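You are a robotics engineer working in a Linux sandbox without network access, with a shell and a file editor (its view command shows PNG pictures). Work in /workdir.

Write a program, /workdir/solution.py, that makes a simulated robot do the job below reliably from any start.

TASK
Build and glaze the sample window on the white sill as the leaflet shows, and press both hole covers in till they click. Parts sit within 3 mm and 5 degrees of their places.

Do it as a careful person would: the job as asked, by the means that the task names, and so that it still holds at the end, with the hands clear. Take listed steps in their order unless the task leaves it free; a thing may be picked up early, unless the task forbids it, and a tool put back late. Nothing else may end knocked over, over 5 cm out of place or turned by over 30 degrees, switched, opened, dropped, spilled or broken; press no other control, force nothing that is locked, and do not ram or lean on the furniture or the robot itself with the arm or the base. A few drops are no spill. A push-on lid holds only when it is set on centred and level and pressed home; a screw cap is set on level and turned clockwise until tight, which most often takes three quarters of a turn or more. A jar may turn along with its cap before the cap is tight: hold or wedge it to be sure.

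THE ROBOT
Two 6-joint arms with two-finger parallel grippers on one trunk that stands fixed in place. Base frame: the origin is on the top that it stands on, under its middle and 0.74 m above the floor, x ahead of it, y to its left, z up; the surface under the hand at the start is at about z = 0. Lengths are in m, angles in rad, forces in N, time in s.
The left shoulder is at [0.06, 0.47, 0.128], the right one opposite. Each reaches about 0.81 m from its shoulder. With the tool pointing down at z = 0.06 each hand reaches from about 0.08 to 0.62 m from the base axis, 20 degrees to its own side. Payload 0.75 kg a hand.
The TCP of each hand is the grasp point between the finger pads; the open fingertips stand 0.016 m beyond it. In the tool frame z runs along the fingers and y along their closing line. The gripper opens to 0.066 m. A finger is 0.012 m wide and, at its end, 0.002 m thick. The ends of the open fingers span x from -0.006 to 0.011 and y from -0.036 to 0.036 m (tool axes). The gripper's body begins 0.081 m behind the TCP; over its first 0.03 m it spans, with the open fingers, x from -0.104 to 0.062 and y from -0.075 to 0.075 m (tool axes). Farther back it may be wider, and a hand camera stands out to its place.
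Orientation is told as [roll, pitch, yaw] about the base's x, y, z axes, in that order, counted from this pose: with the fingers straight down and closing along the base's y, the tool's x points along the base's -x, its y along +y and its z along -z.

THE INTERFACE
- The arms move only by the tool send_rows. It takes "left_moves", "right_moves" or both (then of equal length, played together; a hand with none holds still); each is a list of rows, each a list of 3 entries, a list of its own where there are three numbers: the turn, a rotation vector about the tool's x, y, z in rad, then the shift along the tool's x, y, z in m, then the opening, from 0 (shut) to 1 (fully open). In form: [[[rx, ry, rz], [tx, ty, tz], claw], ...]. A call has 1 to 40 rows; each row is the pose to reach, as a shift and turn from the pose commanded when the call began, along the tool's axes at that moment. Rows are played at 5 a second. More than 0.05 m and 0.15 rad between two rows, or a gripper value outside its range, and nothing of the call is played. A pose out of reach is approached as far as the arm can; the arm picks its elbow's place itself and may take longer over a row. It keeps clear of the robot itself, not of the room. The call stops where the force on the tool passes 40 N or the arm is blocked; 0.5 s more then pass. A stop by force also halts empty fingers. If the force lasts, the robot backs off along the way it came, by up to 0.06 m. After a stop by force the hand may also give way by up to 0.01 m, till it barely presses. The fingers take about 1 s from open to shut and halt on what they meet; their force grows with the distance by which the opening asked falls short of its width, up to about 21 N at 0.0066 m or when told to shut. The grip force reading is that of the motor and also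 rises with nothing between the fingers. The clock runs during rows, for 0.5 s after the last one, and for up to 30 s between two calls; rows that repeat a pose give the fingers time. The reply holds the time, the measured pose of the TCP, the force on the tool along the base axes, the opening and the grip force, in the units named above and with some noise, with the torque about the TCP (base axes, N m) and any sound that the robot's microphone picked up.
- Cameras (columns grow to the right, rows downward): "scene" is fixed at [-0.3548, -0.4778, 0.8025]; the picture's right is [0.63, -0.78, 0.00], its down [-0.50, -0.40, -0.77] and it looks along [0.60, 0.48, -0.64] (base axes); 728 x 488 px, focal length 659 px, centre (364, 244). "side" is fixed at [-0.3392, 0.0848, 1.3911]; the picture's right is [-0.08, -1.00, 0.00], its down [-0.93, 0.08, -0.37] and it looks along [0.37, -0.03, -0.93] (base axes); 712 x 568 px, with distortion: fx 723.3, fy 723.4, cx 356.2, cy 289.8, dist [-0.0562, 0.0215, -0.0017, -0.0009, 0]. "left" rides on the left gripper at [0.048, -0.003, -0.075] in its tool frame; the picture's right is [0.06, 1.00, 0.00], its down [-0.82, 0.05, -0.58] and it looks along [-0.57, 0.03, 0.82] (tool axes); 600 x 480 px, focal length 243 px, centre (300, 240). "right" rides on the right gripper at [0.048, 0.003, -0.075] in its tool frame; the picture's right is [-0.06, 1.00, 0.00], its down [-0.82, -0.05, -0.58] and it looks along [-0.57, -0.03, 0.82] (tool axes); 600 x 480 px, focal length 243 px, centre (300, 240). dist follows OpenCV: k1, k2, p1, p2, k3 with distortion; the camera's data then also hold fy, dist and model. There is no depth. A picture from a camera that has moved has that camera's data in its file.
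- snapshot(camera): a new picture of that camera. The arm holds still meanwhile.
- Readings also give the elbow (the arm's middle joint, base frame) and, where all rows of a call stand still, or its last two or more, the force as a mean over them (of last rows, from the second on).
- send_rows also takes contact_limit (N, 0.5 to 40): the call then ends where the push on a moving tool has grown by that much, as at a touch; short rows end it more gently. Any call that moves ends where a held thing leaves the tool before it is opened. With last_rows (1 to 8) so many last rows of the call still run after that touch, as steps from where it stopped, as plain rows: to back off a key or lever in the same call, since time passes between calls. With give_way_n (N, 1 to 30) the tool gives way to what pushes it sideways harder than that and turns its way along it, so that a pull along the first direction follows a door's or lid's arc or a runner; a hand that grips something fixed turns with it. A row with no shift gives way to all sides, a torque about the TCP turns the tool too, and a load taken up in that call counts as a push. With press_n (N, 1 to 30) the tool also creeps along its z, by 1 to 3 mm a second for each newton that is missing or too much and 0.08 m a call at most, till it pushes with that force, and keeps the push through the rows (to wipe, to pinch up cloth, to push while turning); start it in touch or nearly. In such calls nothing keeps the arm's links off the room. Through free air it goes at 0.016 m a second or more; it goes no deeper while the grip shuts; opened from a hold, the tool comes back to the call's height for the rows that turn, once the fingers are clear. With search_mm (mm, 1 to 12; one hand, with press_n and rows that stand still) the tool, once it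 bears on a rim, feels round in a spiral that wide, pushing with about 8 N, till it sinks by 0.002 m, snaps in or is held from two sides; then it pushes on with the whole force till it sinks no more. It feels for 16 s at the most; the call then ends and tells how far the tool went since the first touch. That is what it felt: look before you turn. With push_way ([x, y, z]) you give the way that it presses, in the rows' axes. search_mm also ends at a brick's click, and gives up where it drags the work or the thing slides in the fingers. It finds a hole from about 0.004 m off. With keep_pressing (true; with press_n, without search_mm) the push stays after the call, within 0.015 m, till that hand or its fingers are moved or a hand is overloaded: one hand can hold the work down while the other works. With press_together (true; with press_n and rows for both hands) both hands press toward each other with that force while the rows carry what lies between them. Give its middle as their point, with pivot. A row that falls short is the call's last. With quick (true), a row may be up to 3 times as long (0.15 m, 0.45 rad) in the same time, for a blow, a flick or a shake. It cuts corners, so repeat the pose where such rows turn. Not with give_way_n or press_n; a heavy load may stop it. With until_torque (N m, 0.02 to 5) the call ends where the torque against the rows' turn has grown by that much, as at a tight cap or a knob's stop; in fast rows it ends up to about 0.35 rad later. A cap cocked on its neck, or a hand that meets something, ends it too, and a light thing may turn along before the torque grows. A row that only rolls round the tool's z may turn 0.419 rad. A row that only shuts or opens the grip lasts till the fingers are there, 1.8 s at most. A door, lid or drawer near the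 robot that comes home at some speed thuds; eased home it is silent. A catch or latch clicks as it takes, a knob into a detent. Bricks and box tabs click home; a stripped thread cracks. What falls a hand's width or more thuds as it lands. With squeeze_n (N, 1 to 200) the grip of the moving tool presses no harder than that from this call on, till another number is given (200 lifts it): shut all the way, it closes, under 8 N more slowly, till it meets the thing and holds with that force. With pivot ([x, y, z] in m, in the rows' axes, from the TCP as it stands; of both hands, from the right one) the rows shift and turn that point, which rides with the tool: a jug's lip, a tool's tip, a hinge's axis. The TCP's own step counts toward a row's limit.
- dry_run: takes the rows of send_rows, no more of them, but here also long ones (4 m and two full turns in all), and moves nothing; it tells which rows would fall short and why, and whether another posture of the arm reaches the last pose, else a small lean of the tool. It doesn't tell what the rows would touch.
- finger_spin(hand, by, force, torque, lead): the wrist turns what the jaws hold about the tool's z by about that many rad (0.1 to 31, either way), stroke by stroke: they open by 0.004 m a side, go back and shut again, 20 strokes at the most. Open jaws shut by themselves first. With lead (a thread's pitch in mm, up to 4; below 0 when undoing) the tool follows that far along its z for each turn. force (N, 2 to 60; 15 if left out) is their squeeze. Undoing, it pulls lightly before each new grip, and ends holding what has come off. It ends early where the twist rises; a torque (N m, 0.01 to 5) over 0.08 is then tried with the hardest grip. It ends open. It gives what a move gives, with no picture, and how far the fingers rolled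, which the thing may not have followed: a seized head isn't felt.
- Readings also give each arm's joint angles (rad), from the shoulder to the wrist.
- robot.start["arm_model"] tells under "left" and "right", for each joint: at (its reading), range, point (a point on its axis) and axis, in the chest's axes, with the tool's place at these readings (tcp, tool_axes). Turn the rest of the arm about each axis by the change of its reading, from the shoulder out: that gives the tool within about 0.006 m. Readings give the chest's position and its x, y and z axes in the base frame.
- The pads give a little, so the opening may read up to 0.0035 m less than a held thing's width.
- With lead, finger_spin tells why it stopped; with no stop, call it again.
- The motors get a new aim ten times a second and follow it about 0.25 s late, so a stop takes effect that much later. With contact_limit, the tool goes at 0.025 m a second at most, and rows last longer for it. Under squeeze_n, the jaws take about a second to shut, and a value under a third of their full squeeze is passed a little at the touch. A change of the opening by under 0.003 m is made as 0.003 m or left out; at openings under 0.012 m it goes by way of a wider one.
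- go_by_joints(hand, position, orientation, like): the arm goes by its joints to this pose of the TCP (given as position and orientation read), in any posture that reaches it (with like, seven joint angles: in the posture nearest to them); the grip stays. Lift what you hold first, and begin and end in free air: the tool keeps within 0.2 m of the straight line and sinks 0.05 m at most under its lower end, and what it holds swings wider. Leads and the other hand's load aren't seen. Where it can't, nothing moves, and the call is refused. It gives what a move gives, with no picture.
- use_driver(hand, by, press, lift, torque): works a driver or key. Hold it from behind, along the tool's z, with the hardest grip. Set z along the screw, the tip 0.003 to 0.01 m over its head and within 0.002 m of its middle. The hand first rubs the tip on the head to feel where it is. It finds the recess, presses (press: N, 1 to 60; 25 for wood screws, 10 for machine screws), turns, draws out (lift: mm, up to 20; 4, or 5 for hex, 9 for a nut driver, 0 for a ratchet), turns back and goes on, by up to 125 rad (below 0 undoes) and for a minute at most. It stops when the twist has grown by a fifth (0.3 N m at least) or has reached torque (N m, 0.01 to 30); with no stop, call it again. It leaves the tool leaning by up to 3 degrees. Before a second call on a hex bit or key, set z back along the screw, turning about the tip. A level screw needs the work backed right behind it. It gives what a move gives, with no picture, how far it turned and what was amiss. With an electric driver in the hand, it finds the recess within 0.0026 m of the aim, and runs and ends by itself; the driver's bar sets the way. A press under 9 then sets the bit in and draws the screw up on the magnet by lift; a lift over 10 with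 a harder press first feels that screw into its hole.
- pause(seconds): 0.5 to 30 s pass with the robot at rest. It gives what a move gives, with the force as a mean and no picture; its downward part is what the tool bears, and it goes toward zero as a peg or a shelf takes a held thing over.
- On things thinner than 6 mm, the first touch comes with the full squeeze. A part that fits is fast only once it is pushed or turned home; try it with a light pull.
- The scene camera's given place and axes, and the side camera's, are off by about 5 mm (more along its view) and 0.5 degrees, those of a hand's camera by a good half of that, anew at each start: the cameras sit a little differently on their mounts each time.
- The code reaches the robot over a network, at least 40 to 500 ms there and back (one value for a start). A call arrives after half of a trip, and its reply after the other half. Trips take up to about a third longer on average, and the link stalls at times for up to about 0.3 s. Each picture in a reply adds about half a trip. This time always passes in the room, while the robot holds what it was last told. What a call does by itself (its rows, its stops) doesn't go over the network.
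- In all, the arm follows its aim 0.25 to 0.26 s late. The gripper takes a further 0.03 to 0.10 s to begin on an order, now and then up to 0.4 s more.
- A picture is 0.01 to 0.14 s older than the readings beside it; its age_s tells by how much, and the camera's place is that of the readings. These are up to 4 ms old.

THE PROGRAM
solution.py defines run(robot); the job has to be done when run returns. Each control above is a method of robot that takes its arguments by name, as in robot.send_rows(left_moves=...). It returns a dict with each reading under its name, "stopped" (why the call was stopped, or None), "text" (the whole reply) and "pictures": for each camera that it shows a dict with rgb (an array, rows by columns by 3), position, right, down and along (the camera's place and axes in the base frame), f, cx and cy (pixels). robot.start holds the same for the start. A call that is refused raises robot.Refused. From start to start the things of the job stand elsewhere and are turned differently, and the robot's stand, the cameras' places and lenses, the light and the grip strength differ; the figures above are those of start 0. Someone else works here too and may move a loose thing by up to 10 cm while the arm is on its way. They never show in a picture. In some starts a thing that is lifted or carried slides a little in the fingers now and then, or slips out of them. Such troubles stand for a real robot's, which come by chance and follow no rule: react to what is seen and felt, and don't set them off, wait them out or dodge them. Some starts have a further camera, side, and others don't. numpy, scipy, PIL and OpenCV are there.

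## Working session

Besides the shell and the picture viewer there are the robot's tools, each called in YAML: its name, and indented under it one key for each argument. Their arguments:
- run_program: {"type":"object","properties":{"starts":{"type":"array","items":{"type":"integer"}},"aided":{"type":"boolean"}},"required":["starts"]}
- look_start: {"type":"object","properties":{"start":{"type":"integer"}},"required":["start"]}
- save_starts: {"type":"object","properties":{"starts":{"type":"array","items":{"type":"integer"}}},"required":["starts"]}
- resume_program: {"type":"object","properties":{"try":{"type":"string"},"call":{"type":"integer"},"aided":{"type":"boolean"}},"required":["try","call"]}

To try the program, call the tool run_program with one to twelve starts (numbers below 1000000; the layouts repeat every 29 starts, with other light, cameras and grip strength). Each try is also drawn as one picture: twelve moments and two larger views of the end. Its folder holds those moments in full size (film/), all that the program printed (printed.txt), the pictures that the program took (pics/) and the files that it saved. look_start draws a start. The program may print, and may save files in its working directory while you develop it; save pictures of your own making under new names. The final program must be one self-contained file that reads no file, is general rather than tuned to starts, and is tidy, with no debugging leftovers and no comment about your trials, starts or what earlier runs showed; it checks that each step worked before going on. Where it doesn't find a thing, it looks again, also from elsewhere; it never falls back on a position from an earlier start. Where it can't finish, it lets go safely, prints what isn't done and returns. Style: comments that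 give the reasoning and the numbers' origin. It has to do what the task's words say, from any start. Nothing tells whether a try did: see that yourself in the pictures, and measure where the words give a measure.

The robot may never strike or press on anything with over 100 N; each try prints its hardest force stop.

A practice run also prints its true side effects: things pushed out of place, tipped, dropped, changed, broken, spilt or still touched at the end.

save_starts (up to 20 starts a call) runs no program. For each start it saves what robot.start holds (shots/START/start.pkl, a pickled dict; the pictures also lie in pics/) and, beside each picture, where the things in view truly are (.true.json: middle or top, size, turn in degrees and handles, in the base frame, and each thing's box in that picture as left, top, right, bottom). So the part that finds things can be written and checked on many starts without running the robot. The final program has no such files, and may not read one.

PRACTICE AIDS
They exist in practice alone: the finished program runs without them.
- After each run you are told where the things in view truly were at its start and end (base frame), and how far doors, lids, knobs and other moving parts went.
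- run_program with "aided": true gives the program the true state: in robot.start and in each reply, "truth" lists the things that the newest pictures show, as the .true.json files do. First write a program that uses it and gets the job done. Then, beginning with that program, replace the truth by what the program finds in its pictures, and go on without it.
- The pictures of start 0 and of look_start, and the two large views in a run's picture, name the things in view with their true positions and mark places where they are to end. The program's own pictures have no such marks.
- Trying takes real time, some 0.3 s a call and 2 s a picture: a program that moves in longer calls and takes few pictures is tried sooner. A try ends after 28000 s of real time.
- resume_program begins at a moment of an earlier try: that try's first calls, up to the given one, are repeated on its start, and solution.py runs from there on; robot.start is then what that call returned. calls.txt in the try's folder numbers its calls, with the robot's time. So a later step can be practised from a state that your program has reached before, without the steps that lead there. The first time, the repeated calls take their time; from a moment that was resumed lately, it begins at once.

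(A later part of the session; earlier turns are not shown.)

```bash
cd /workdir && tail -n 50 src/20_shapes*; head -n 14 src/30_vision*; cat src/40_arm* src/50_room*
```

```text
    size = (-50, 50, -60, 60, 0, 30)
    # The panes tint most of the wood, so the outline on the table has to tell where it is.
    marks = (patch(WOOD, (-44, 0, 44), (-45, 0, 45), [28]) + patch(NOT_TABLE, (-46, -12, 12, 46), (-56, 56), [2])
             + patch(NOT_TABLE, (-46, 46), (-20, 20), [2])
             + patch(TABLE, (-55, 55), (-50, 0, 50), [0]) + patch(TABLE, (-12, 0, 12), (-65, 65), [0]))
    return Shape('rack', box_edges(*size), [box(*size)], marks)


def make_tray():
    """The small wooden plate with two holes. It takes no part in the job, but is in the way."""
    size = (-16, 16, -50, 50, 0, 8)
    return Shape('tray', box_edges(*size), [box(*size)], patch(WOOD, (-12, 12), range(-45, 46, 18), [8]))


def make_leaflet():
    """A card, 420 wide and 265 high, that leans back by 30 degrees from its foot at x = 0."""
    lean = np.tan(30 * DEG)
    edges = ring([(0, -210, 2), (0, 210, 2), (265 * lean, 210, 265), (265 * lean, -210, 265)])
    marks = patch(TABLE, [-8], range(-200, 201, 40), [0])
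    for z in (6, 30, 60, 100, 150, 200, 255):
        marks += patch(WHITE, [z * lean], (-204, -70, 70, 204), [z]) + patch(TABLE, [z * lean], (-218, 218), [z])
    steps = [box(z * lean, 193, -210, 210, z, z + 13.25) for z in np.arange(20) * 13.25]
    return Shape('leaflet', edges, [box(160, 193, -210, 210, 0, 3)], marks, steps, spacing=0.03)


def make_stand():
    """The robot's own trunk and the feet of its arms, in the base frame."""
    bulk = [box(-55, 55, -40, 40, 0, 90), box(-40, 40, -55, 55, 0, 90)]
    bulk += [box(-0.3 * z - 45, -0.3 * z + 40, -40, 40, z, z + 70) for z in range(90, 500, 70)]
    for y in (-470, 470):
        bulk += [box(-140, 160, y - 45, y + 45, 0, 13), box(-10, 130, y - 75, y + 75, 0, 13),
                 box(15, 105, y - 100, y + 100, 0, 13), box(-130, 120, y - 30, y + 30, 0, 160),
                 box(-130, 105, y - 48, y + 48, 0, 160), box(30, 90, y - 60, y + 60, 0, 160)]
    return Shape('trunk', [], bulk, [], bulk, spacing=0.02)


JIG, SPIGOT, BLOCK, RAIL, COVER = make_jig(), make_spigot(), make_block(), make_rail(), make_cover()
STILE, MULLION = make_post('stile', [1]), make_post('mullion', [-1, 1])
PANES = GREEN_PANE, BLUE_PANE = make_pane('green pane'), make_pane('blue pane')
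RACK, TRAY, LEAFLET, STAND = make_rack(), make_tray(), make_leaflet(), make_stand()


def joined(parts):
    """One shape of several (shape, pose) that stand square to one another."""
    def moved(name):
        return np.vstack([np.sort(apply(pose, getattr(shape, name).transpose(0, 2, 1)), 1).transpose(0, 2, 1)
                          for shape, pose in parts]) / MM

    edges = np.vstack([apply(pose, shape.edges) for shape, pose in parts]) / MM
    return Shape('window', edges, moved('solids'), [], moved('bulk'))


# ---------------------------------------------------------------------------
# Pictures
# ---------------------------------------------------------------------------

# Corners of a finger's outline in the tool frame, y counted outward from the pad: the tip's
# near and far corner, a point up the inner edge and one up the outer edge.
FINGER_CORNERS = np.array([[8.21, 0.65, 16.62], [-1.17, -0.07, 14.73],
                           [-24.62, 6.47, -50.0], [16.47, 19.38, -25.0]]) * MM
TABLE_POINTS = np.stack(grid(np.arange(-0.05, 0.6, 0.015), np.arange(-0.5, 0.55, 0.015), [0]), 1)
TABLE_COLOUR = np.array([0.42, 0.17, 4.7])      # its log ratios and brightness without a cast




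# ---------------------------------------------------------------------------
# The arms
# ---------------------------------------------------------------------------

FULL_GAP = 0.066
# The hand cameras' nominal places in the tool frame, as the start pictures give them.
MOUNTS = {'left': from_twist([0.0476, -0.0028, -0.0755, -0.4901, -0.4616, 1.4592]),
          'right': from_twist([0.0476, 0.0028, -0.0755, -0.4691, -0.4981, 1.5740])}


class Link:
    """The robot, with its newest readings."""

    def __init__(self, robot):
        self.robot, self.readings = robot, robot.start
        self.clicks = 0     # how many have been heard so far

    def call(self, name, **arguments):
        try:
            reply = getattr(self.robot, name)(**arguments)
        except self.robot.Refused as refusal:
            raise Trouble(f'{name} was refused: {refusal}') from refusal
        if 'left_position' in reply:
            self.readings = reply
        self.clicks += bool(re.search('snap|click', str(reply.get('heard'))))
        return reply


class Arm:
    """One arm. Poses and joints are true ones unless they are called read or aim: the true
    joints are the read ones plus offsets, which calibration finds."""

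    def __init__(self, link, side):
        self.link, self.side = link, side
        start = link.robot.start
        self.shoulder = np.add(start['chest position'], start['arm_model'][side]['point'][1]).round(3)
        self.offsets = np.zeros(6)
        self.mount = MOUNTS[side]
        # A picture's camera place differs from the tool's reading by a fixed shift.
        seen = given_pose(start['pictures'][side]) @ inverse(MOUNTS[side])
        self.camera_bias = shift(*(self.read_pose() - seen)[:3, 3])
        self.start_afresh()
        self.opening = FULL_GAP
        self.holding = None

    def start_afresh(self):
        """At the start and after a stop, the robot aims at where the hand is read."""
        self.aim = self.read_joints()
        self.lag = np.zeros(6)      # by how much the joints would rest behind the aim without friction
        self.doubt = 10.0           # the variance of lag, in units of one move's scatter

    def reading(self, name):
        return self.link.readings[f'{self.side}_{name}']

    @property
    def gap(self):
        return self.reading('finger_gap')

    def read_pose(self):
        pose = shift(*self.reading('position'))
        pose[:3, :3] = Rotation.from_euler('xyz', self.reading('orientation')).as_matrix()
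        return pose @ TOOL_DOWN

    def read_joints(self):
        q = solve_joints(self.shoulder, self.read_pose())
        if np.isnan(q).any():       # fully stretched: the coarser joint readings will do
            q = np.array(self.reading('joint angles'))[[0, 1, 3, 4, 5, 6]]
            q = q * ([-1, 1, 1, -1, 1, -1] if self.side == 'left' else 1)
        return q

    def joints_for_camera(self, camera):
        q = solve_joints(self.shoulder, self.camera_bias @ camera @ inverse(MOUNTS[self.side]))
        return self.read_joints() if np.isnan(q).any() else q

    def joints(self):
        return self.read_joints() + self.offsets

    def pose(self):
        return forward(self.shoulder, self.joints())

    def solve(self, tool):
        return solve_joints(self.shoulder, tool)

    def look(self):
        return View(self.link.call('snapshot', camera=self.side)['pictures'][self.side], self)

    def dead_band(self):
        """How far each joint's aim must lead it before friction lets it move (rad), measured with
        small steps in free air. The shoulder's friction grows with its load, so with the reach."""
        reach = norm((apply(self.pose(), [0, 0, -HAND_LENGTH]) - self.shoulder)[:2])
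        return np.array([2.6, max(30 * reach, 6.0), 7.0, 3.0, 3.6, 2.7]) * 1e-3

    def rows(self, aims):
        poses = inverse(forward(self.shoulder, self.aim)) @ forward(self.shoulder, aims)
        claw = float(np.clip(self.opening / FULL_GAP, 0, 1))
        return [[twist[3:].tolist(), twist[:3].tolist(), claw] for twist in to_twist(poses)]

    def play(self, aims, free=True, **options):
        """Send rows of aimed joints; tells why the robot stopped, if it did.

        A move that ends free of touch tells the lag. Each move also scatters by about 0.6 mm,
        which must not be chased, so the lag is averaged over the moves in one posture."""
        for first in range(0, len(aims), 40):
            part = np.array(aims[first:first + 40])
            expected = before = self.read_joints()
            reply = self.link.call('send_rows', **{f'{self.side}_moves': self.rows(part)}, **options)
            if reply['stopped'] or 'out of reach' in reply['text']:
                self.start_afresh()
                return reply['stopped'] or 'out of reach'
            self.aim, band = part[-1], self.dead_band()
            for rest in part - self.lag:
                expected = np.clip(expected, rest - band, rest + band)
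            self.doubt += 0.2 + (norm(expected - before) / 0.15) ** 2
            if free:
                self.lag = self.lag + (expected - self.read_joints()) * self.doubt / (self.doubt + 1)
                self.doubt /= self.doubt + 1
        return None

    def allowed(self, goal):
        """Whether the robot, which keeps its own distance from its body, would go down to this pose."""
        over = self.solve(shift(z=np.array([0.2, 0.1, 0])) @ goal) - self.offsets
        if np.isnan(over).any():
            return False
        aims = np.vstack([np.linspace(self.aim, over[0], 14)[1:], over[1:]])
        reply = self.link.call('dry_run', **{f'{self.side}_moves': self.rows(aims)})
        short = re.search(r'fall short: row ([\d, ]+)', reply['text'])
        return not short or str(len(aims)) not in re.findall(r'\d+', short.group(1))

    def follow(self, path, speed=0.03):
        """Move through these joints with at most speed metres a row, easing in and out."""
        path = np.vstack([self.aim, np.asarray(path) - self.offsets + self.lag])
        fine = np.vstack([np.linspace(a, b, 8, endpoint=False) for a, b in zip(path, path[1:])] + [path[-1]])
        poses = forward(self.shoulder, fine)
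        steps = to_twist(inverse(poses[:-1]) @ poses[1:])
        # A row may turn 0.15 rad; 0.12 leaves room for the bends between the fine steps.
        rows = np.maximum.reduce([norm(steps[:, :3]) / speed, norm(steps[:, 3:]) / 0.12,
                                  np.abs(np.diff(fine, axis=0)).max(1) / 0.12]) + 1e-6
        along = np.r_[0, np.cumsum(rows)]
        for count in range(1, 400):
            pace = np.minimum(np.minimum(np.arange(1, count + 1), np.arange(count, 0, -1)) / 2.5, 1)
            if pace.sum() >= along[-1]:
                break
        marks = np.cumsum(pace) / pace.sum() * along[-1]
        return self.play(np.stack([np.interp(marks, along, fine[:, j]) for j in range(6)], 1))

    def grip(self, opening):
        """Take the strain off the joints, so that the hand stays put, then move the fingers."""
        self.play([self.read_joints() + self.lag], free=False)
        self.opening = float(np.clip(opening, 0, FULL_GAP))
        self.play([self.aim], free=False)

    def glide(self, goal, pace=0.012, **options):
        """Straight to goal from where the hand has got to, with each joint's lag and dead band
        made up for."""
        pose, q = self.pose(), self.joints()
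        twist = to_twist(inverse(pose) @ goal)
        count = int(max(norm(twist[:3]) / pace, norm(twist[3:]) / 0.06)) + 1
        steps = self.solve(pose @ from_twist(np.linspace(0, twist, count + 1)[1:])) - q
        if np.isnan(steps).any() or np.abs(np.diff(steps, axis=0, prepend=0)).max() > 0.4:
            return 'out of reach'
        push = self.dead_band() * np.clip(steps / 0.002, -1, 1)
        return self.play(self.read_joints() + self.lag + steps + push, **options)


# ---------------------------------------------------------------------------
# What stands where, and how the hands get past it
# ---------------------------------------------------------------------------

# Boxes round the hand in the tool frame, from its outline as the other hand's camera sees it.
# For a finger, y counts outward from its pad.
FINGER_BOXES = np.array([box(-3, 9.5, 0, 2.5, 12, 16.5), box(-6, 11, 0, 4.5, 6, 12), box(-9, 13, 0, 8, 0, 6),
                         box(-13, 15, 0, 13, -12, 0), box(-19, 19, 1, 19, -25, -12),
                         box(-29, 28, 3, 27, -73, -25)]) * MM
# The fingers' slide, the lump on its back, the camera and the wrist, each with 3 mm to spare.
BODY_BOXES = np.array([box(-33, 28, 0, 78, -108, -73), box(-110, -33, 0, 26, -142, -92),
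                       box(28, 65, 0, 13, -97, -70), box(-45, 42, 0, 45, -230, -108)]) * MM
TRAVEL_FLOOR = 0.125        # over the tallest loose part, which someone may have moved unseen
WIDE_BERTH = 0.018          # three times what a fast hand strays from its path
SLANTS = [np.zeros(2)] + [drift * np.array([np.cos(a), np.sin(a)])
                          for drift in (0.3, 0.7) for a in np.arange(8) * np.pi / 4]
SIGHT = np.array([-0.21, 0, 0.978])     # from the camera, the middle of what the fingers leave free


def densely(vias, step):
    """Joint angles along the way through vias, at most step apart."""
    return np.vstack([np.linspace(a, b, int(np.abs(b - a).max() / step) + 2) for a, b in zip(vias, vias[1:])])


def hand_boxes(gap):
    """The half of the hand at y > 0; the other half mirrors it."""
    return np.vstack([FINGER_BOXES + np.array([0, gap / 2, 0])[:, None], BODY_BOXES])


def box_corners(boxes):
    return np.array([corner for b in boxes for corner in itertools.product(*b)])


def box_distance(points, boxes):
    """For stacks of points (.. x n x 3): the least distance to the boxes, below 0 inside."""
    least = np.full(points.shape[:-2], np.inf)
    if points.shape[-2]:
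        for bounds in boxes:
            out = np.abs(points - bounds.mean(1)) - (bounds[:, 1] - bounds[:, 0]) / 2
            least = np.minimum(least, (norm(np.maximum(out, 0)) + np.minimum(out.max(-1), 0)).min(-1))
    return least


def near_points(points, centres, radius):
    """Those points that lie within the box round the centres, widened by radius."""
    centres = centres.reshape(-1, 3)
    return points[((points > centres.min(0) - radius) & (points < centres.max(0) + radius)).all(1)]


def hand_clearance(tools, gap, points):
    """For a stack of tool poses: how far the hand is from the points."""
    out = np.empty(len(tools))
    for first in range(0, len(tools), 8):
        some = tools[first:first + 8]
        local = apply(inverse(some), near_points(points, apply(some, [-0.015, 0, -0.11]), 0.17))
        local[..., 1] = np.abs(local[..., 1])
        out[first:first + 8] = box_distance(local, hand_boxes(gap))
    return out


def hand_corners(tools, gap):
    corners = box_corners(hand_boxes(gap))
    return apply(tools, np.vstack([corners, corners * [1, -1, 1]]))


def hand_height(tools, gap):
    return hand_corners(tools, gap)[..., 2].min(-1)


def part_clearance(shape, poses, points):
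    """For a stack of a part's poses: how far it is from the points."""
    points = near_points(points, apply(poses, shape.corners), 0.04)
    return box_distance(apply(inverse(poses), points), shape.bulk)


class Thing:
    """A shape at a pose (None while it is not known)."""

    def __init__(self, shape, pose=None, fixed=False):
        self.shape, self.pose, self.fixed = shape, pose, fixed
        self.in_hand = None     # its pose in the tool's frame, while it is held
        self.grasp = None       # the planned tool pose in its own frame
        self.last_seen = None   # where to look for it, once it is lost
        self.failed = []        # the arms and tool poses with which taking it went wrong

    def middle(self):
        return apply(self.pose, self.shape.middle)

    def lose(self):
        if self.pose is not None:
            self.last_seen, self.pose = self.middle(), None


class Room:
    def __init__(self, robot):
        self.link = Link(robot)
        self.arms = [Arm(self.link, 'left'), Arm(self.link, 'right')]
        self.things = [Thing(STAND, np.eye(4), fixed=True)]

    def other(self, arm):
        return self.arms[arm is self.arms[0]]

    def blockers(self, *but):
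        return [(t.shape, t.pose) for t in self.things
                if t.pose is not None and t.in_hand is None and t not in but]

    def obstacles(self, *but):
        return np.vstack([apply(pose, shape.skin) for shape, pose in self.blockers(*but)])

    def is_free(self, shape, pose):
        """Whether a part could be there without sticking in something known."""
        middles = [apply(at, other.middle) for other, at in self.blockers()]
        return part_clearance(shape, pose[None], np.vstack([self.obstacles(), middles]))[0] > -4 * MM

    def hand(self, arm):
        """A hand as something that blocks the view."""
        half = hand_boxes(arm.gap)
        boxes = np.vstack([half, np.sort(half * np.array([1, -1, 1])[:, None])]) / MM
        return Shape('hand', [], boxes, [], boxes, spacing=1), arm.pose()

    def arm_points(self, arm):
        """Points on an arm's hand, on what it holds and on its forearm."""
        elbow, _, tool = arm_frames(arm.shoulder, arm.joints())
        half = np.vstack([box_skin(b, 0.025) for b in hand_boxes(arm.gap)])
        forearm = box_skin(np.array(box(-40, 40, -40, 40, -40, 300)) * MM, 0.03)
        points = [apply(tool, half), apply(tool, half * [1, -1, 1]),
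                  apply(elbow @ turn(1, arm.joints()[2]), forearm)]
        if arm.holding:
            points.append(apply(tool @ arm.holding.in_hand, arm.holding.shape.skin))
        return np.vstack(points)

    def lowest(self, arm, tools):
        """The height of the lowest corner of the hand and of what it holds."""
        height = hand_height(tools, arm.opening)
        if arm.holding:
            held = apply(tools @ arm.holding.in_hand, arm.holding.shape.corners)
            height = np.minimum(height, held[..., 2].min(-1))
        return height

    def from_walls(self, elbows, tools):
        """Walls stand behind the table and to its right, well beyond the outermost thing on it."""
        places = np.array([pose[:2, 3] for _, pose in self.blockers()])
        back, right = max(0.72, places[:, 0].max() + 0.13), min(-0.61, places[:, 1].min() - 0.13)
        # The upper arm's top swings out backward when the hand is drawn in.
        corners = np.concatenate([hand_corners(tools, FULL_GAP), apply(elbows, [[-0.065, 0, 0]])], -2)
        return np.minimum(back - corners[..., 0].max(-1), corners[..., 1].min(-1) - right)

    def clearance(self, arm, joints, points, gap=None):
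        """For a stack of joint angles: the least room round the hand, its load and the forearm.
        With a gap, for the bare hand opened that far, and leaving the table aside."""
        elbows, wrists, tools = arm_frames(arm.shoulder, joints)
        if gap is None:
            room = np.minimum(hand_clearance(tools, max(arm.gap, arm.opening), points), self.lowest(arm, tools))
        else:
            room = hand_clearance(tools, gap, points)
        room = np.minimum(room, self.from_walls(elbows, tools))
        tall = points[points[:, 2] > min(wrists[:, 2, 3].min(), elbows[:, 2, 3].min()) - 0.07][::3]
        tall = tall[norm(tall[:, :2] - arm.shoulder[:2]) > 0.21]     # not the arm's own foot
        forearm = np.array([box(-35, 35, -35, 35, -300, 0)]) * MM
        room = np.minimum(room, box_distance(apply(inverse(wrists), tall), forearm))
        if arm.holding and gap is None:
            room = np.minimum(room, part_clearance(arm.holding.shape, tools @ arm.holding.in_hand, points))
        return room

    def leeway(self, arm, vias, points):
        """The least room along a way, apart from where it only widens from a tight end."""
        path = densely(vias, 0.04)
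        gone = np.r_[0, np.cumsum(np.abs(np.diff(path, axis=0)).max(1))]
        room = self.clearance(arm, path, points)
        widening = np.minimum(room[0] + 0.04 * gone, room[-1] + 0.04 * (gone[-1] - gone)) - 0.004
        return room[room < widening].min(initial=1.0)

    def rise(self, arm, q, floor, slant):
        """Joints that take the hand up, and aside by slant for each metre up, till nothing of it
        is under floor. Where the arm is too short for that, it draws in toward its shoulder."""
        tool, path = forward(arm.shoulder, q), [q]
        climb_by = floor - self.lowest(arm, tool)
        for up in np.linspace(0, climb_by, int(max(climb_by, 0) / 0.025 + 1.9))[1:]:
            raised = shift(*slant * up, up) @ tool
            wrist = apply(raised, [0, 0, -HAND_LENGTH]) - arm.shoulder
            spare = np.sqrt(max(0.588 ** 2 - wrist[2] ** 2, 0.01)) / norm(wrist[:2])
            q = arm.solve(shift(*(wrist[:2] * min(spare - 1, 0))) @ raised)
            if not np.isnan(q).any():
                path.append(np.clip(q, JOINT_LOW, JOINT_HIGH))
        return path

    def way_up(self, arm, q, floor, points):
        """The steepest way up to floor that is clear."""
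        ways = (self.rise(arm, q, floor, slant) for slant in SLANTS)
        return best_of(ways, lambda way: self.leeway(arm, way + way[::-1], points), WIDE_BERTH)[0]

    def routes(self, arm, start, goal, points):
        """Ways from start to goal, the shorter ones first."""
        ends = forward(arm.shoulder, np.array([start, goal]))
        if norm(ends[0, :2, 3] - ends[1, :2, 3]) < 0.09 or self.lowest(arm, ends).min() > TRAVEL_FLOOR:
            yield [start, goal]
        climbs = []
        for floor in TRAVEL_FLOOR + np.array([0.005, 0.04, 0.075, 0.11, 0.16]):
            climbs.append((self.way_up(arm, start, floor, points), self.way_up(arm, goal, floor, points)[::-1]))
            yield climbs[-1][0] + climbs[-1][1]
        for (up, down), share in itertools.product(climbs, (None, 0, 1)):
            # By way of a posture 0.35 m out and high over everything; the tool rolls before,
            # on or after that stretch.
            a, b = up[-1].copy(), down[0].copy()
            a[1:5] = b[1:5] = [-0.15, 1.35, 0, 1.94]
            if share is not None:
                a[5] = b[5] = a[5] * share + b[5] * (1 - share)
            yield up + [a, b] + down

    def route(self, arm, goal):
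        """The first route that keeps a wide berth, else the widest; None if all are too tight."""
        if np.isnan(goal).any():
            return None
        points = np.vstack([self.obstacles(), self.arm_points(self.other(arm))])
        vias, room = best_of(self.routes(arm, arm.joints(), goal, points),
                             lambda way: self.leeway(arm, way, points), WIDE_BERTH)
        return vias if room > 4 * MM else None

    def travel(self, arm, goal, route=None):
        """Take the hand to these joint angles."""
        route = route or self.route(arm, goal)
        if route is None:
            raise Trouble(f'no free way for the {arm.side} hand')
        stopped = arm.follow(route[1:])
        if stopped and re.search('force|blocked', stopped):
            # The way it came is the only one known to be free.
            path = densely(route, 0.03)
            at = norm(path - arm.joints()).argmin()
            arm.follow(path[max(at - 8, 0):at + 1][::-1])
        if stopped and (stopped != 'out of reach' or np.abs(arm.joints() - goal).max() > 0.05):
            raise Trouble(stopped)

    def park(self, arm):
        """Out of the other arm's way, high over its own side of the table."""
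        side = np.sign(arm.shoulder[1])
        goal = arm.solve(shift(0.34, side * 0.45, 0.29) @ TOOL_DOWN)
        if np.abs(arm.joints() - goal)[:3].max() > 0.1:
            self.travel(arm, goal)

    def viewpoints(self, arm, target, distance, attitudes, cost, blockers, points):
        """Joint angles from which the camera sees target, with the tool in one of the
        attitudes, the cheapest first. points are what the arm has to keep off."""
        tools = attitudes.copy()
        tools[:, :3, 3] = target - tools[:, :3, :3] @ (arm.mount[:3, 3] + distance * SIGHT)
        joints = arm.solve(tools)
        cost = (cost + 2 * np.maximum(0.7 - joints[:, 2], 0) + 2 * np.maximum(-0.4 - joints[:, 1], 0)
                + 0.05 * np.abs(joints - arm.joints()).sum(1))
        for i in sorted(np.flatnonzero(in_range(joints)), key=lambda k: cost[k]):
            eye = apply(tools[i], arm.mount[:3, 3])
            if (not blocked(target[None], eye, blockers)[0]
                    and self.clearance(arm, joints[i:i + 1], points)[0] > 0.022):
                yield joints[i]

    def go_to_any(self, arm, goals):
        """Tells whether the hand got to one of the first few of these joint angles."""
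        for q in itertools.islice(goals, 4):
            route = self.route(arm, q)
            if route:
                try:
                    self.travel(arm, q, route)
                    return True
                except Trouble as trouble:
                    print(f'The {arm.side} hand did not get to its viewpoint: {trouble}')
                    return False
        return False

    def look_at(self, arm, target, distance, floor=0.0, yaw=None, pitch=0.0, but=()):
        """A picture of target from above, or None if the hand can't get there. The hand leans
        away from its shoulder, or toward it, as far as it must to reach."""
        target = np.asarray(target, float)
        out = (target - arm.shoulder)[:2] / norm((target - arm.shoulder)[:2])
        yaws, leans = grid(np.arange(-180, 180, 15) * DEG, np.arange(-30, 61, 10) * DEG)
        attitudes = (from_twist(np.outer(leans, [0, 0, 0, out[1], -out[0], 0]))
                     @ turn(2, yaws) @ turn(1, pitch) @ TOOL_DOWN)
        cost = 1.5 * np.abs(leans) + (0 if yaw is None else np.abs((yaws - yaw + np.pi) % (2 * np.pi) - np.pi))
        points = np.vstack([self.obstacles(), self.arm_points(self.other(arm))])
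        goals = self.viewpoints(arm, target, distance, attitudes, cost, self.blockers(*but), points)
        high = (q for q in goals if self.lowest(arm, forward(arm.shoulder, q)) > floor)
        return arm.look() if self.go_to_any(arm, high) else None

    def watch(self, worker, target, heading, stroke):
        """Put the other hand's camera where it sees target from the side, as nearly along heading
        as it can, and clear of the worker, which is to go down by stroke."""
        arm = self.other(worker)
        aside, leans, rolls = grid(np.arange(-60, 61, 15) * DEG, np.array([40, 55, 70]) * DEG,
                                   np.arange(0, 360, 30) * DEG)
        attitudes = turn(2, heading + aside) @ turn(1, -leans) @ turn(2, rolls) @ TOOL_DOWN
        cost = 1.5 * aside ** 2 + 0.5 * (70 * DEG - leans) + 0.3 * np.abs(np.sin(rolls))
        busy = self.arm_points(worker)
        points = np.vstack([self.obstacles(), busy, busy - [0, 0, stroke / 2], busy - [0, 0, stroke]])
        return any(self.go_to_any(arm, self.viewpoints(arm, target, distance, attitudes, cost,
                                                       [self.hand(worker)], points))
                   for distance in (0.22, 0.28))
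```

```bash
cd /workdir && cat src/80_plan* src/85_places* src/95_job*
```

```text
# ---------------------------------------------------------------------------
# Choosing how to carry a part
# ---------------------------------------------------------------------------

PAD = np.array([3.5, 0, 10]) * MM       # the middle of the pads' contact, in the tool frame
BACK_OFF = 0.045        # a grasp is begun and ended this far back along the fingers
SPARE = 0.014           # how much wider than a part the fingers open
X, Y, Z = np.eye(3)
SLIDE = np.stack(grid((-33, 28), (-78, -39, 0, 39, 78), (-108, -73)), 1) * MM


class Grasps:
    """The ways to hold a shape: tool poses in its frame, with their widths and costs.

    A family is a closing line, the width along it, and places (mm) for the pads with a cost
    each. The hand may come from any side round the closing line, either way round."""

    def __init__(self, shape, *families):
        rows = []
        for line, width, places in families:
            first = np.cross(line, Z) if abs(line[2]) < 0.5 else X
            for angle, sign, (*place, cost) in itertools.product(np.arange(0, 360, 7.5) * DEG, (-1, 1), places):
                ahead = np.cos(angle) * first + np.sin(angle) * np.cross(line, first)
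                tool = np.eye(4)
                tool[:3, :3] = np.stack([np.cross(sign * line, ahead), sign * line, ahead], 1)
                tool[:3, 3] = np.array(place) * MM - tool[:3, :3] @ PAD
                rows.append((tool, width * MM, cost))
        tools, widths, costs = map(np.array, zip(*rows))
        local = apply(inverse(tools), shape.skin)
        local[..., 1] = np.abs(local[..., 1])
        keep = box_distance(local, BODY_BOXES) > 0.003
        self.tools, self.widths, self.costs = tools[keep], widths[keep], costs[keep]


def post_grasps(shape):
    """Across the flat sides; over the grooves' lips only if the post lies on a flat side."""
    middle, width = shape.middle[0] / MM, (shape.high[0] - shape.low[0]) / MM
    return Grasps(shape, (Y, 36, [(0, 0, 66, 0), (0, 0, 86, 1), (0, 0, 52, 1)]),
                  (X, width, [(middle, y, z, 2) for y in (-9, 9) for z in (52, 84)]))


GRASPS = {
    SPIGOT: Grasps(SPIGOT, (X, 16, [(0, y, z, 0.1 * abs(y)) for y in (-6, 0, 6) for z in (16, 30)]),
                   (Y, 28, [(x, 0, z, 0.25 * abs(x)) for x in (-4, 0, 4) for z in (16, 30)])),
    BLOCK: Grasps(BLOCK, (X, 26, [(0, y, z, cost) for y in (-5.5, 5.5) for z, cost in ((13, 0), (6, 1))]),
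                  (Y, 22, [(0, 0, 5, 2), (-7, 0, 10, 2), (7, 0, 10, 2), (0, 0, 12, 2)])),
    STILE: post_grasps(STILE), MULLION: post_grasps(MULLION),
    RAIL: Grasps(RAIL, (Y, 36, [(0, 0, 23.5, 0)]), (Z, 37, [(0, 0, 18.5, 3)])),
    COVER: Grasps(COVER, (X, 21, [(0, 0, 14, 0), (0, 0, 12, 0.5)]), (X, 12.2, [(0, 0, 3, 3)])),
}
for pane in PANES:
    GRASPS[pane] = Grasps(pane, (Y, 5.5, [(x, 0, z, 0.02 * abs(x) + cost) for x in (-14, 0, 14)
                                          for z, cost in ((62, 0), (84, 1))]))


def symmetries(shape):
    """The turns that leave a part the same, as far as they give the hand new ways to take it."""
    angles = {STILE: [0], COVER: range(0, 180, 15)}.get(shape, [0, 180])
    turns = turn(2, np.array(angles) * DEG)
    if shape is SPIGOT:
        turns = np.vstack([turns, shift(z=shape.high[2]) @ turn(0, np.pi) @ turns])
    return turns


class Stop:
    """Poses where a part could be taken or left, and what each grasp would cost there.

    rise is how far it has to go straight up to be free. costs[arm, pose, grasp] holds what
    reach and tilt tell at once; exact() adds the costly check against the things around."""

    def __init__(self, room, thing, grasps, poses, rise, spare=SPARE, wanted=None, failed=()):
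        self.room, self.grasps, self.poses, self.rise, self.spare = room, grasps, np.array(poses), rise, spare
        self.points = room.obstacles(thing)
        self.known = {}
        self.costs = np.full((2, len(self.poses), len(self.grasps.tools)), np.inf, np.float32)
        upright = self.poses[:, 2, :3] @ -self.grasps.tools[:, :3, 2].T
        for a, arm in enumerate(room.arms):
            i, k = np.nonzero((upright > np.cos(70 * DEG)) & (True if wanted is None else wanted[a]))
            tools = self.poses[i] @ self.grasps.tools[k]
            joints = arm.solve(self.way(tools))
            ok = in_range(joints).all(0)
            ok[ok] = hand_height(tools[ok], 0.03) > 1.5 * MM
            # The robot keeps the fingers' slide about 0.1 m off the arm's own upright axis.
            from_foot = norm(apply(tools, SLIDE)[..., :2] - arm.shoulder[:2]).min(-1)
            ok &= from_foot > 0.085
            # A nearly straight elbow and a joint near its stop both follow small steps poorly.
            tilt = np.arccos(np.minimum(upright[i, k], 1))
            cost = (tilt ** 2 + 3 * tilt ** 4 + 2 * np.maximum(0.85 - joints[..., 2].min(0), 0)
                    + 2 * np.maximum(0.25 - np.minimum(joints - JOINT_LOW, JOINT_HIGH - joints).min((0, 2)), 0)
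                    + ramp(from_foot, 0.115, 0.085))
            for tool in [tool for by, tool in failed if by is arm]:
                cost += 2 * ramp((tools[:, :3, :3] * tool[:3, :3]).sum((1, 2)), 2.7, 3)      # within 30 degrees
            self.costs[a, i[ok], k[ok]] = cost[ok]
        self.rough = self.costs.min(1)

    def way(self, tools):
        return np.array([tools, tools @ shift(z=-BACK_OFF), shift(z=self.rise) @ tools])

    def exact(self, a, i, k):
        if (a, i, k) not in self.known:
            arm, ends = self.room.arms[a], self.way(self.poses[i] @ self.grasps.tools[k])
            tools = np.vstack([ends, (ends[0] + ends[1:]) / 2])
            room = self.room.clearance(arm, arm.solve(tools), self.points, self.grasps.widths[k] + self.spare)
            crowding = ramp(room, 0.02, 0).sum() * 0.3
            free = room.min() > -0.5 * MM
            inward = arm.shoulder[:2] - ends[0, :2, 3]
            if free and norm(inward) < 0.21:
                # Near its own foot the robot has a say. The aim leads the hand by some millimetres.
                free = arm.allowed(shift(*(inward / norm(inward) * 3 * MM), -3 * MM) @ ends[0])
            self.known[a, i, k] = self.costs[a, i, k] + crowding if free else np.inf
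        return self.known[a, i, k]

    def best(self, a, k):
        """The pose that suits this arm and grasp best, and its exact cost."""
        index, cost = cheapest(self.costs[a, :, k], lambda i: self.exact(a, i, k), 12)
        return (self.poses[index[0]] if index else None), cost

    def usable(self, count, also=0.0):
        """For each arm and grasp, the exact cost at its best pose; only the count cheapest
        of each arm are worked out, and the others read infinite."""
        out = np.full(self.rough.shape, np.inf)
        for a, rough in enumerate(self.rough + self.grasps.costs + also):
            for k in np.argsort(rough)[:min(np.isfinite(rough).sum(), 12 * count)]:
                out[a, k] = self.best(a, k)[1] + self.grasps.costs[k]
                if np.isfinite(out[a]).sum() >= count:
                    break
        return out


def cheapest(rough, exact, patience):
    """The index with the least exact cost, trying them by their rough cost, which is never more."""
    best, least = None, np.inf
    for flat in np.argsort(rough, axis=None)[:patience]:
        index = np.unravel_index(flat, rough.shape)
        if rough[index] >= least:
            break
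        cost = exact(*index)
        if cost < least:
            best, least = index, cost
    return best, least


def free_poses(room, thing, rest):
    """Poses on the table with room all round, where both arms can get, and what their crowding costs."""
    spots = grid(np.arange(0.09, 0.5, 0.03), np.arange(-0.36, 0.361, 0.03), np.arange(0, 360, 30) * DEG)
    poses = flat_pose(*spots) @ rest
    outline = apply(poses, box_skin(np.stack([thing.shape.low, thing.shape.high], 1), 0.05))
    points = room.obstacles(thing)
    gaps = cKDTree(points[points[:, 2] < 0.2, :2]).query(outline[..., :2])[0].min(1)
    return poses[gaps > 0.02], 1.5 * ramp(gaps[gaps > 0.02], 0.07, 0.02)


def resting_place(room, arm):
    """Where the hand can set down what it holds, the way it holds it now; None if nowhere."""
    thing, a = arm.holding, room.arms.index(arm)
    grasp = types.SimpleNamespace(tools=inverse(thing.in_hand)[None], widths=[arm.gap])
    for rest in RESTS[thing.shape]:
        poses, crowded = free_poses(room, thing, rest)
        table = Stop(room, thing, grasp, poses, 0.015)
        extra = crowded + 3 * norm(poses[:, :2, 3] - arm.pose()[:2, 3])
        best, _ = cheapest(table.costs[a, :, 0] + extra, lambda i: table.exact(a, i, 0) + extra[i], 80)
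        if best:
            return poses[best[0]]
    return None


class Carry:
    """One arm takes the part, seen as standing at start, with grasp and leaves it at pose.
    place is set if that is its seat."""

    def __init__(self, planner, a, k, pose, cost, place=None):
        self.thing, self.arm = planner.thing, planner.room.arms[a]
        self.grasp, self.width = planner.grasps.tools[k], planner.grasps.widths[k]
        self.start, self.rise = planner.start.best(a, k)[0], planner.start.rise
        self.pose, self.cost, self.place = pose, cost, place


class Planner:
    """The next carry that brings a part nearer to its place."""

    def __init__(self, room, thing, place, seat):
        self.room, self.thing, self.place = room, thing, place
        self.grasps = GRASPS[thing.shape]
        rise = 0.035 if thing.shape in PANES else 0.015
        if norm(thing.middle() - apply(seat, thing.shape.middle)) < 0.03:
            rise = place.entry + 0.01       # it already sits in its place, but badly
        self.start = Stop(room, thing, self.grasps, thing.pose @ symmetries(thing.shape), rise, failed=thing.failed)
        seats = seat @ symmetries(COVER) if thing.shape is COVER else [seat]
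        self.goal = Stop(room, thing, self.grasps, seats, place.entry + 0.01, place.spare)

    def direct(self):
        start, goal, own = self.start, self.goal, self.grasps.costs
        best, cost = cheapest(start.rough + goal.rough + own,
                              lambda a, k: start.best(a, k)[1] + goal.best(a, k)[1] + own[k], 250)
        return best and Carry(self, *best, goal.best(*best)[0], cost, self.place)

    def by_the_table(self, rest, onward=True):
        """Set the part down on that rest; if onward, where the same or the other hand can then
        take it as its place needs."""
        poses, crowded = free_poses(self.room, self.thing, rest)
        tilts = np.arccos(np.clip(rest[2, :3] @ -self.grasps.tools[:, :3, 2].T, -1, 1))
        legs = [stop.usable(count, 3 * tilts ** 4) for stop, count in ((self.start, 14), (self.goal, 8))[:1 + onward]]
        table = Stop(self.room, self.thing, self.grasps, poses, 0.015, wanted=np.isfinite(legs).any(0))
        rough = [table.costs + leg[:, None] for leg in legs]

        def leg(n, i):
            return cheapest(rough[n][:, i], lambda a, k: table.exact(a, i, k) + legs[n][a, k], 6)

        best, cost = cheapest(sum(costs.min((0, 2), initial=np.inf) for costs in rough) + crowded,
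                              lambda i: sum(leg(n, i)[1] for n in range(len(legs))) + crowded[i], 80)
        # Each further carry takes time and may drop the part.
        return best and Carry(self, *leg(0, best[0])[0], poses[best[0]], cost + (1.5 if onward else 10))

    def choose(self):
        """None if there is no way."""
        shape, carries = self.thing.shape, [self.direct()]
        # A pane stands on the bare table only as long as nothing touches it, so that is a last resort.
        if not carries[0] or (carries[0].cost > 4 and shape not in PANES):
            carries.append(self.by_the_table(RESTS[shape][0]))
        for rest in RESTS[shape]:
            if not any(carries) and rest[2, 2] > self.start.poses[:, 2, 2].max() + 0.3:
                carries.append(self.by_the_table(rest, onward=False))
        return min(filter(None, carries), key=lambda carry: carry.cost, default=None)


# ---------------------------------------------------------------------------
# The window, as the leaflet shows it
# ---------------------------------------------------------------------------

class Place:
    """Where a part belongs, in the sill's frame (mm).

    entry: how far over its seat it first meets what takes it. spare: how much wider than the
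    part the fingers may open there."""

    def __init__(self, name, shape, y, z, yaw, entry, spare=12):
        self.name, self.shape, self.entry, self.spare = name, shape, entry * MM, spare * MM
        self.pose = shift(0, y * MM, z * MM) @ turn(2, yaw * DEG)
        self.watched = shape in (*PANES, RAIL)
        self.thing = None       # the part, once it is seated
        self.clicks_before = 0  # how many clicks had been heard when it was brought
        self.done = False


def window():
    """The places in the leaflet's order. Left is the robot's left, toward +y."""
    posts = {'left': SOCKET_Y, 'middle': 0, 'right': -SOCKET_Y}
    block_z = SILL_TOP - RECESS_DEPTH
    rail_z = SILL_TOP + POST_HEIGHT - RAIL_SHOULDER
    places = [Place(f'{side} spigot', SPIGOT, y, SILL_TOP - SOCKET_DEPTH, 90, SOCKET_DEPTH)
              for side, y in posts.items()]
    places += [Place(f'setting block {n + 1}', BLOCK, y, block_z, 90, RECESS_DEPTH, spare=3.5)
               for n, y in enumerate(reversed(RECESS_Y))]
    places += [Place(f'{side} stile', STILE, posts[side], SILL_TOP, yaw, 46 - SOCKET_DEPTH)
               for side, yaw in (('left', -90), ('right', 90))]
    places.append(Place('mullion', MULLION, 0, SILL_TOP, 90, 46 - SOCKET_DEPTH))
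    pane_z = block_z + 7.7
    places += [Place(shape.name, shape, y / 2, pane_z, 90, SILL_TOP + POST_HEIGHT - pane_z)
               for shape, y in ((GREEN_PANE, SOCKET_Y), (BLUE_PANE, -SOCKET_Y))]
    places.append(Place('head rail', RAIL, 0, rail_z, 90, RAIL_SHOULDER))
    # Till it is pressed, a cover rests on its catch, 2 mm short of home.
    places += [Place(f'{side} hole cover', COVER, posts[side], rail_z + RAIL_TOP - COVER_STEM + 2, 0, COVER_STEM - 2)
               for side in ('left', 'right')]
    return places


# ---------------------------------------------------------------------------
# The job
# ---------------------------------------------------------------------------

class Job:
    def __init__(self, robot):
        self.room = Room(robot)
        self.survey = Survey(self.room)
        self.places = window()
        self.hands = Hands(self.room, self.survey.jig, self.places)
        self.latest = None      # the part that was last taken

    def plan(self, place):
        """Like parts are shared out from left to right, as their places are."""
        seat = self.survey.jig.pose @ place.pose
        loose = [part for part in self.survey.parts if part.shape is place.shape and not part.fixed]
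        for part in sorted(loose, key=lambda p: (p is not self.latest, -p.middle()[1])):
            carry = Planner(self.room, part, place, seat).choose()
            if carry:
                return carry
        raise Hopeless(f'no hand can bring the {place.name} to its place')

    def step(self, place):
        """One carry toward filling this place."""
        hands, room = self.hands, self.room
        for arm in room.arms:
            hands.recover(arm)
        self.survey.find_missing()
        carry = self.plan(place)
        self.latest = carry.thing
        try:
            if not hands.take(carry):
                return
        except Trouble:
            carry.thing.failed.append((carry.arm, carry.start @ carry.grasp))
            raise
        carry.thing.failed.clear()
        if not carry.place:
            return hands.set_down(carry.arm, carry.pose)
        place.clicks_before = room.link.clicks
        hands.seat(carry.arm, carry.pose, place)
        for _ in range(3):
            if place.shape is COVER and room.link.clicks == place.clicks_before:
                hands.press(carry.arm, place)
        place.done = place.shape is not COVER or room.link.clicks > place.clicks_before

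    def fill(self, place):
        for _ in range(12):
            if place.thing:
                return
            try:
                self.step(place)
            except Trouble as trouble:
                print(f'{place.name}: {trouble}')
        if not place.thing:
            raise Hopeless(f'the {place.name} could not be seated')

    def finish(self):
        for arm in self.room.arms:
            try:
                self.hands.recover(arm)
                self.room.park(arm)
            except (Trouble, Hopeless) as trouble:
                print(f'The {arm.side} hand could not be put away: {trouble}')

    def run(self):
        try:
            if self.survey.calibration is None:
                self.survey.run()
            for place in self.places:
                self.fill(place)
        except (Trouble, Hopeless) as trouble:
            print(f'Stopped: {trouble}')
        finally:
            self.finish()
        undone = [place.name for place in self.places if not place.done]
        print('Not done: ' + ', '.join(undone) if undone else 'The window is built and both covers have clicked.')


def run(robot):
    Job(robot).run()
```

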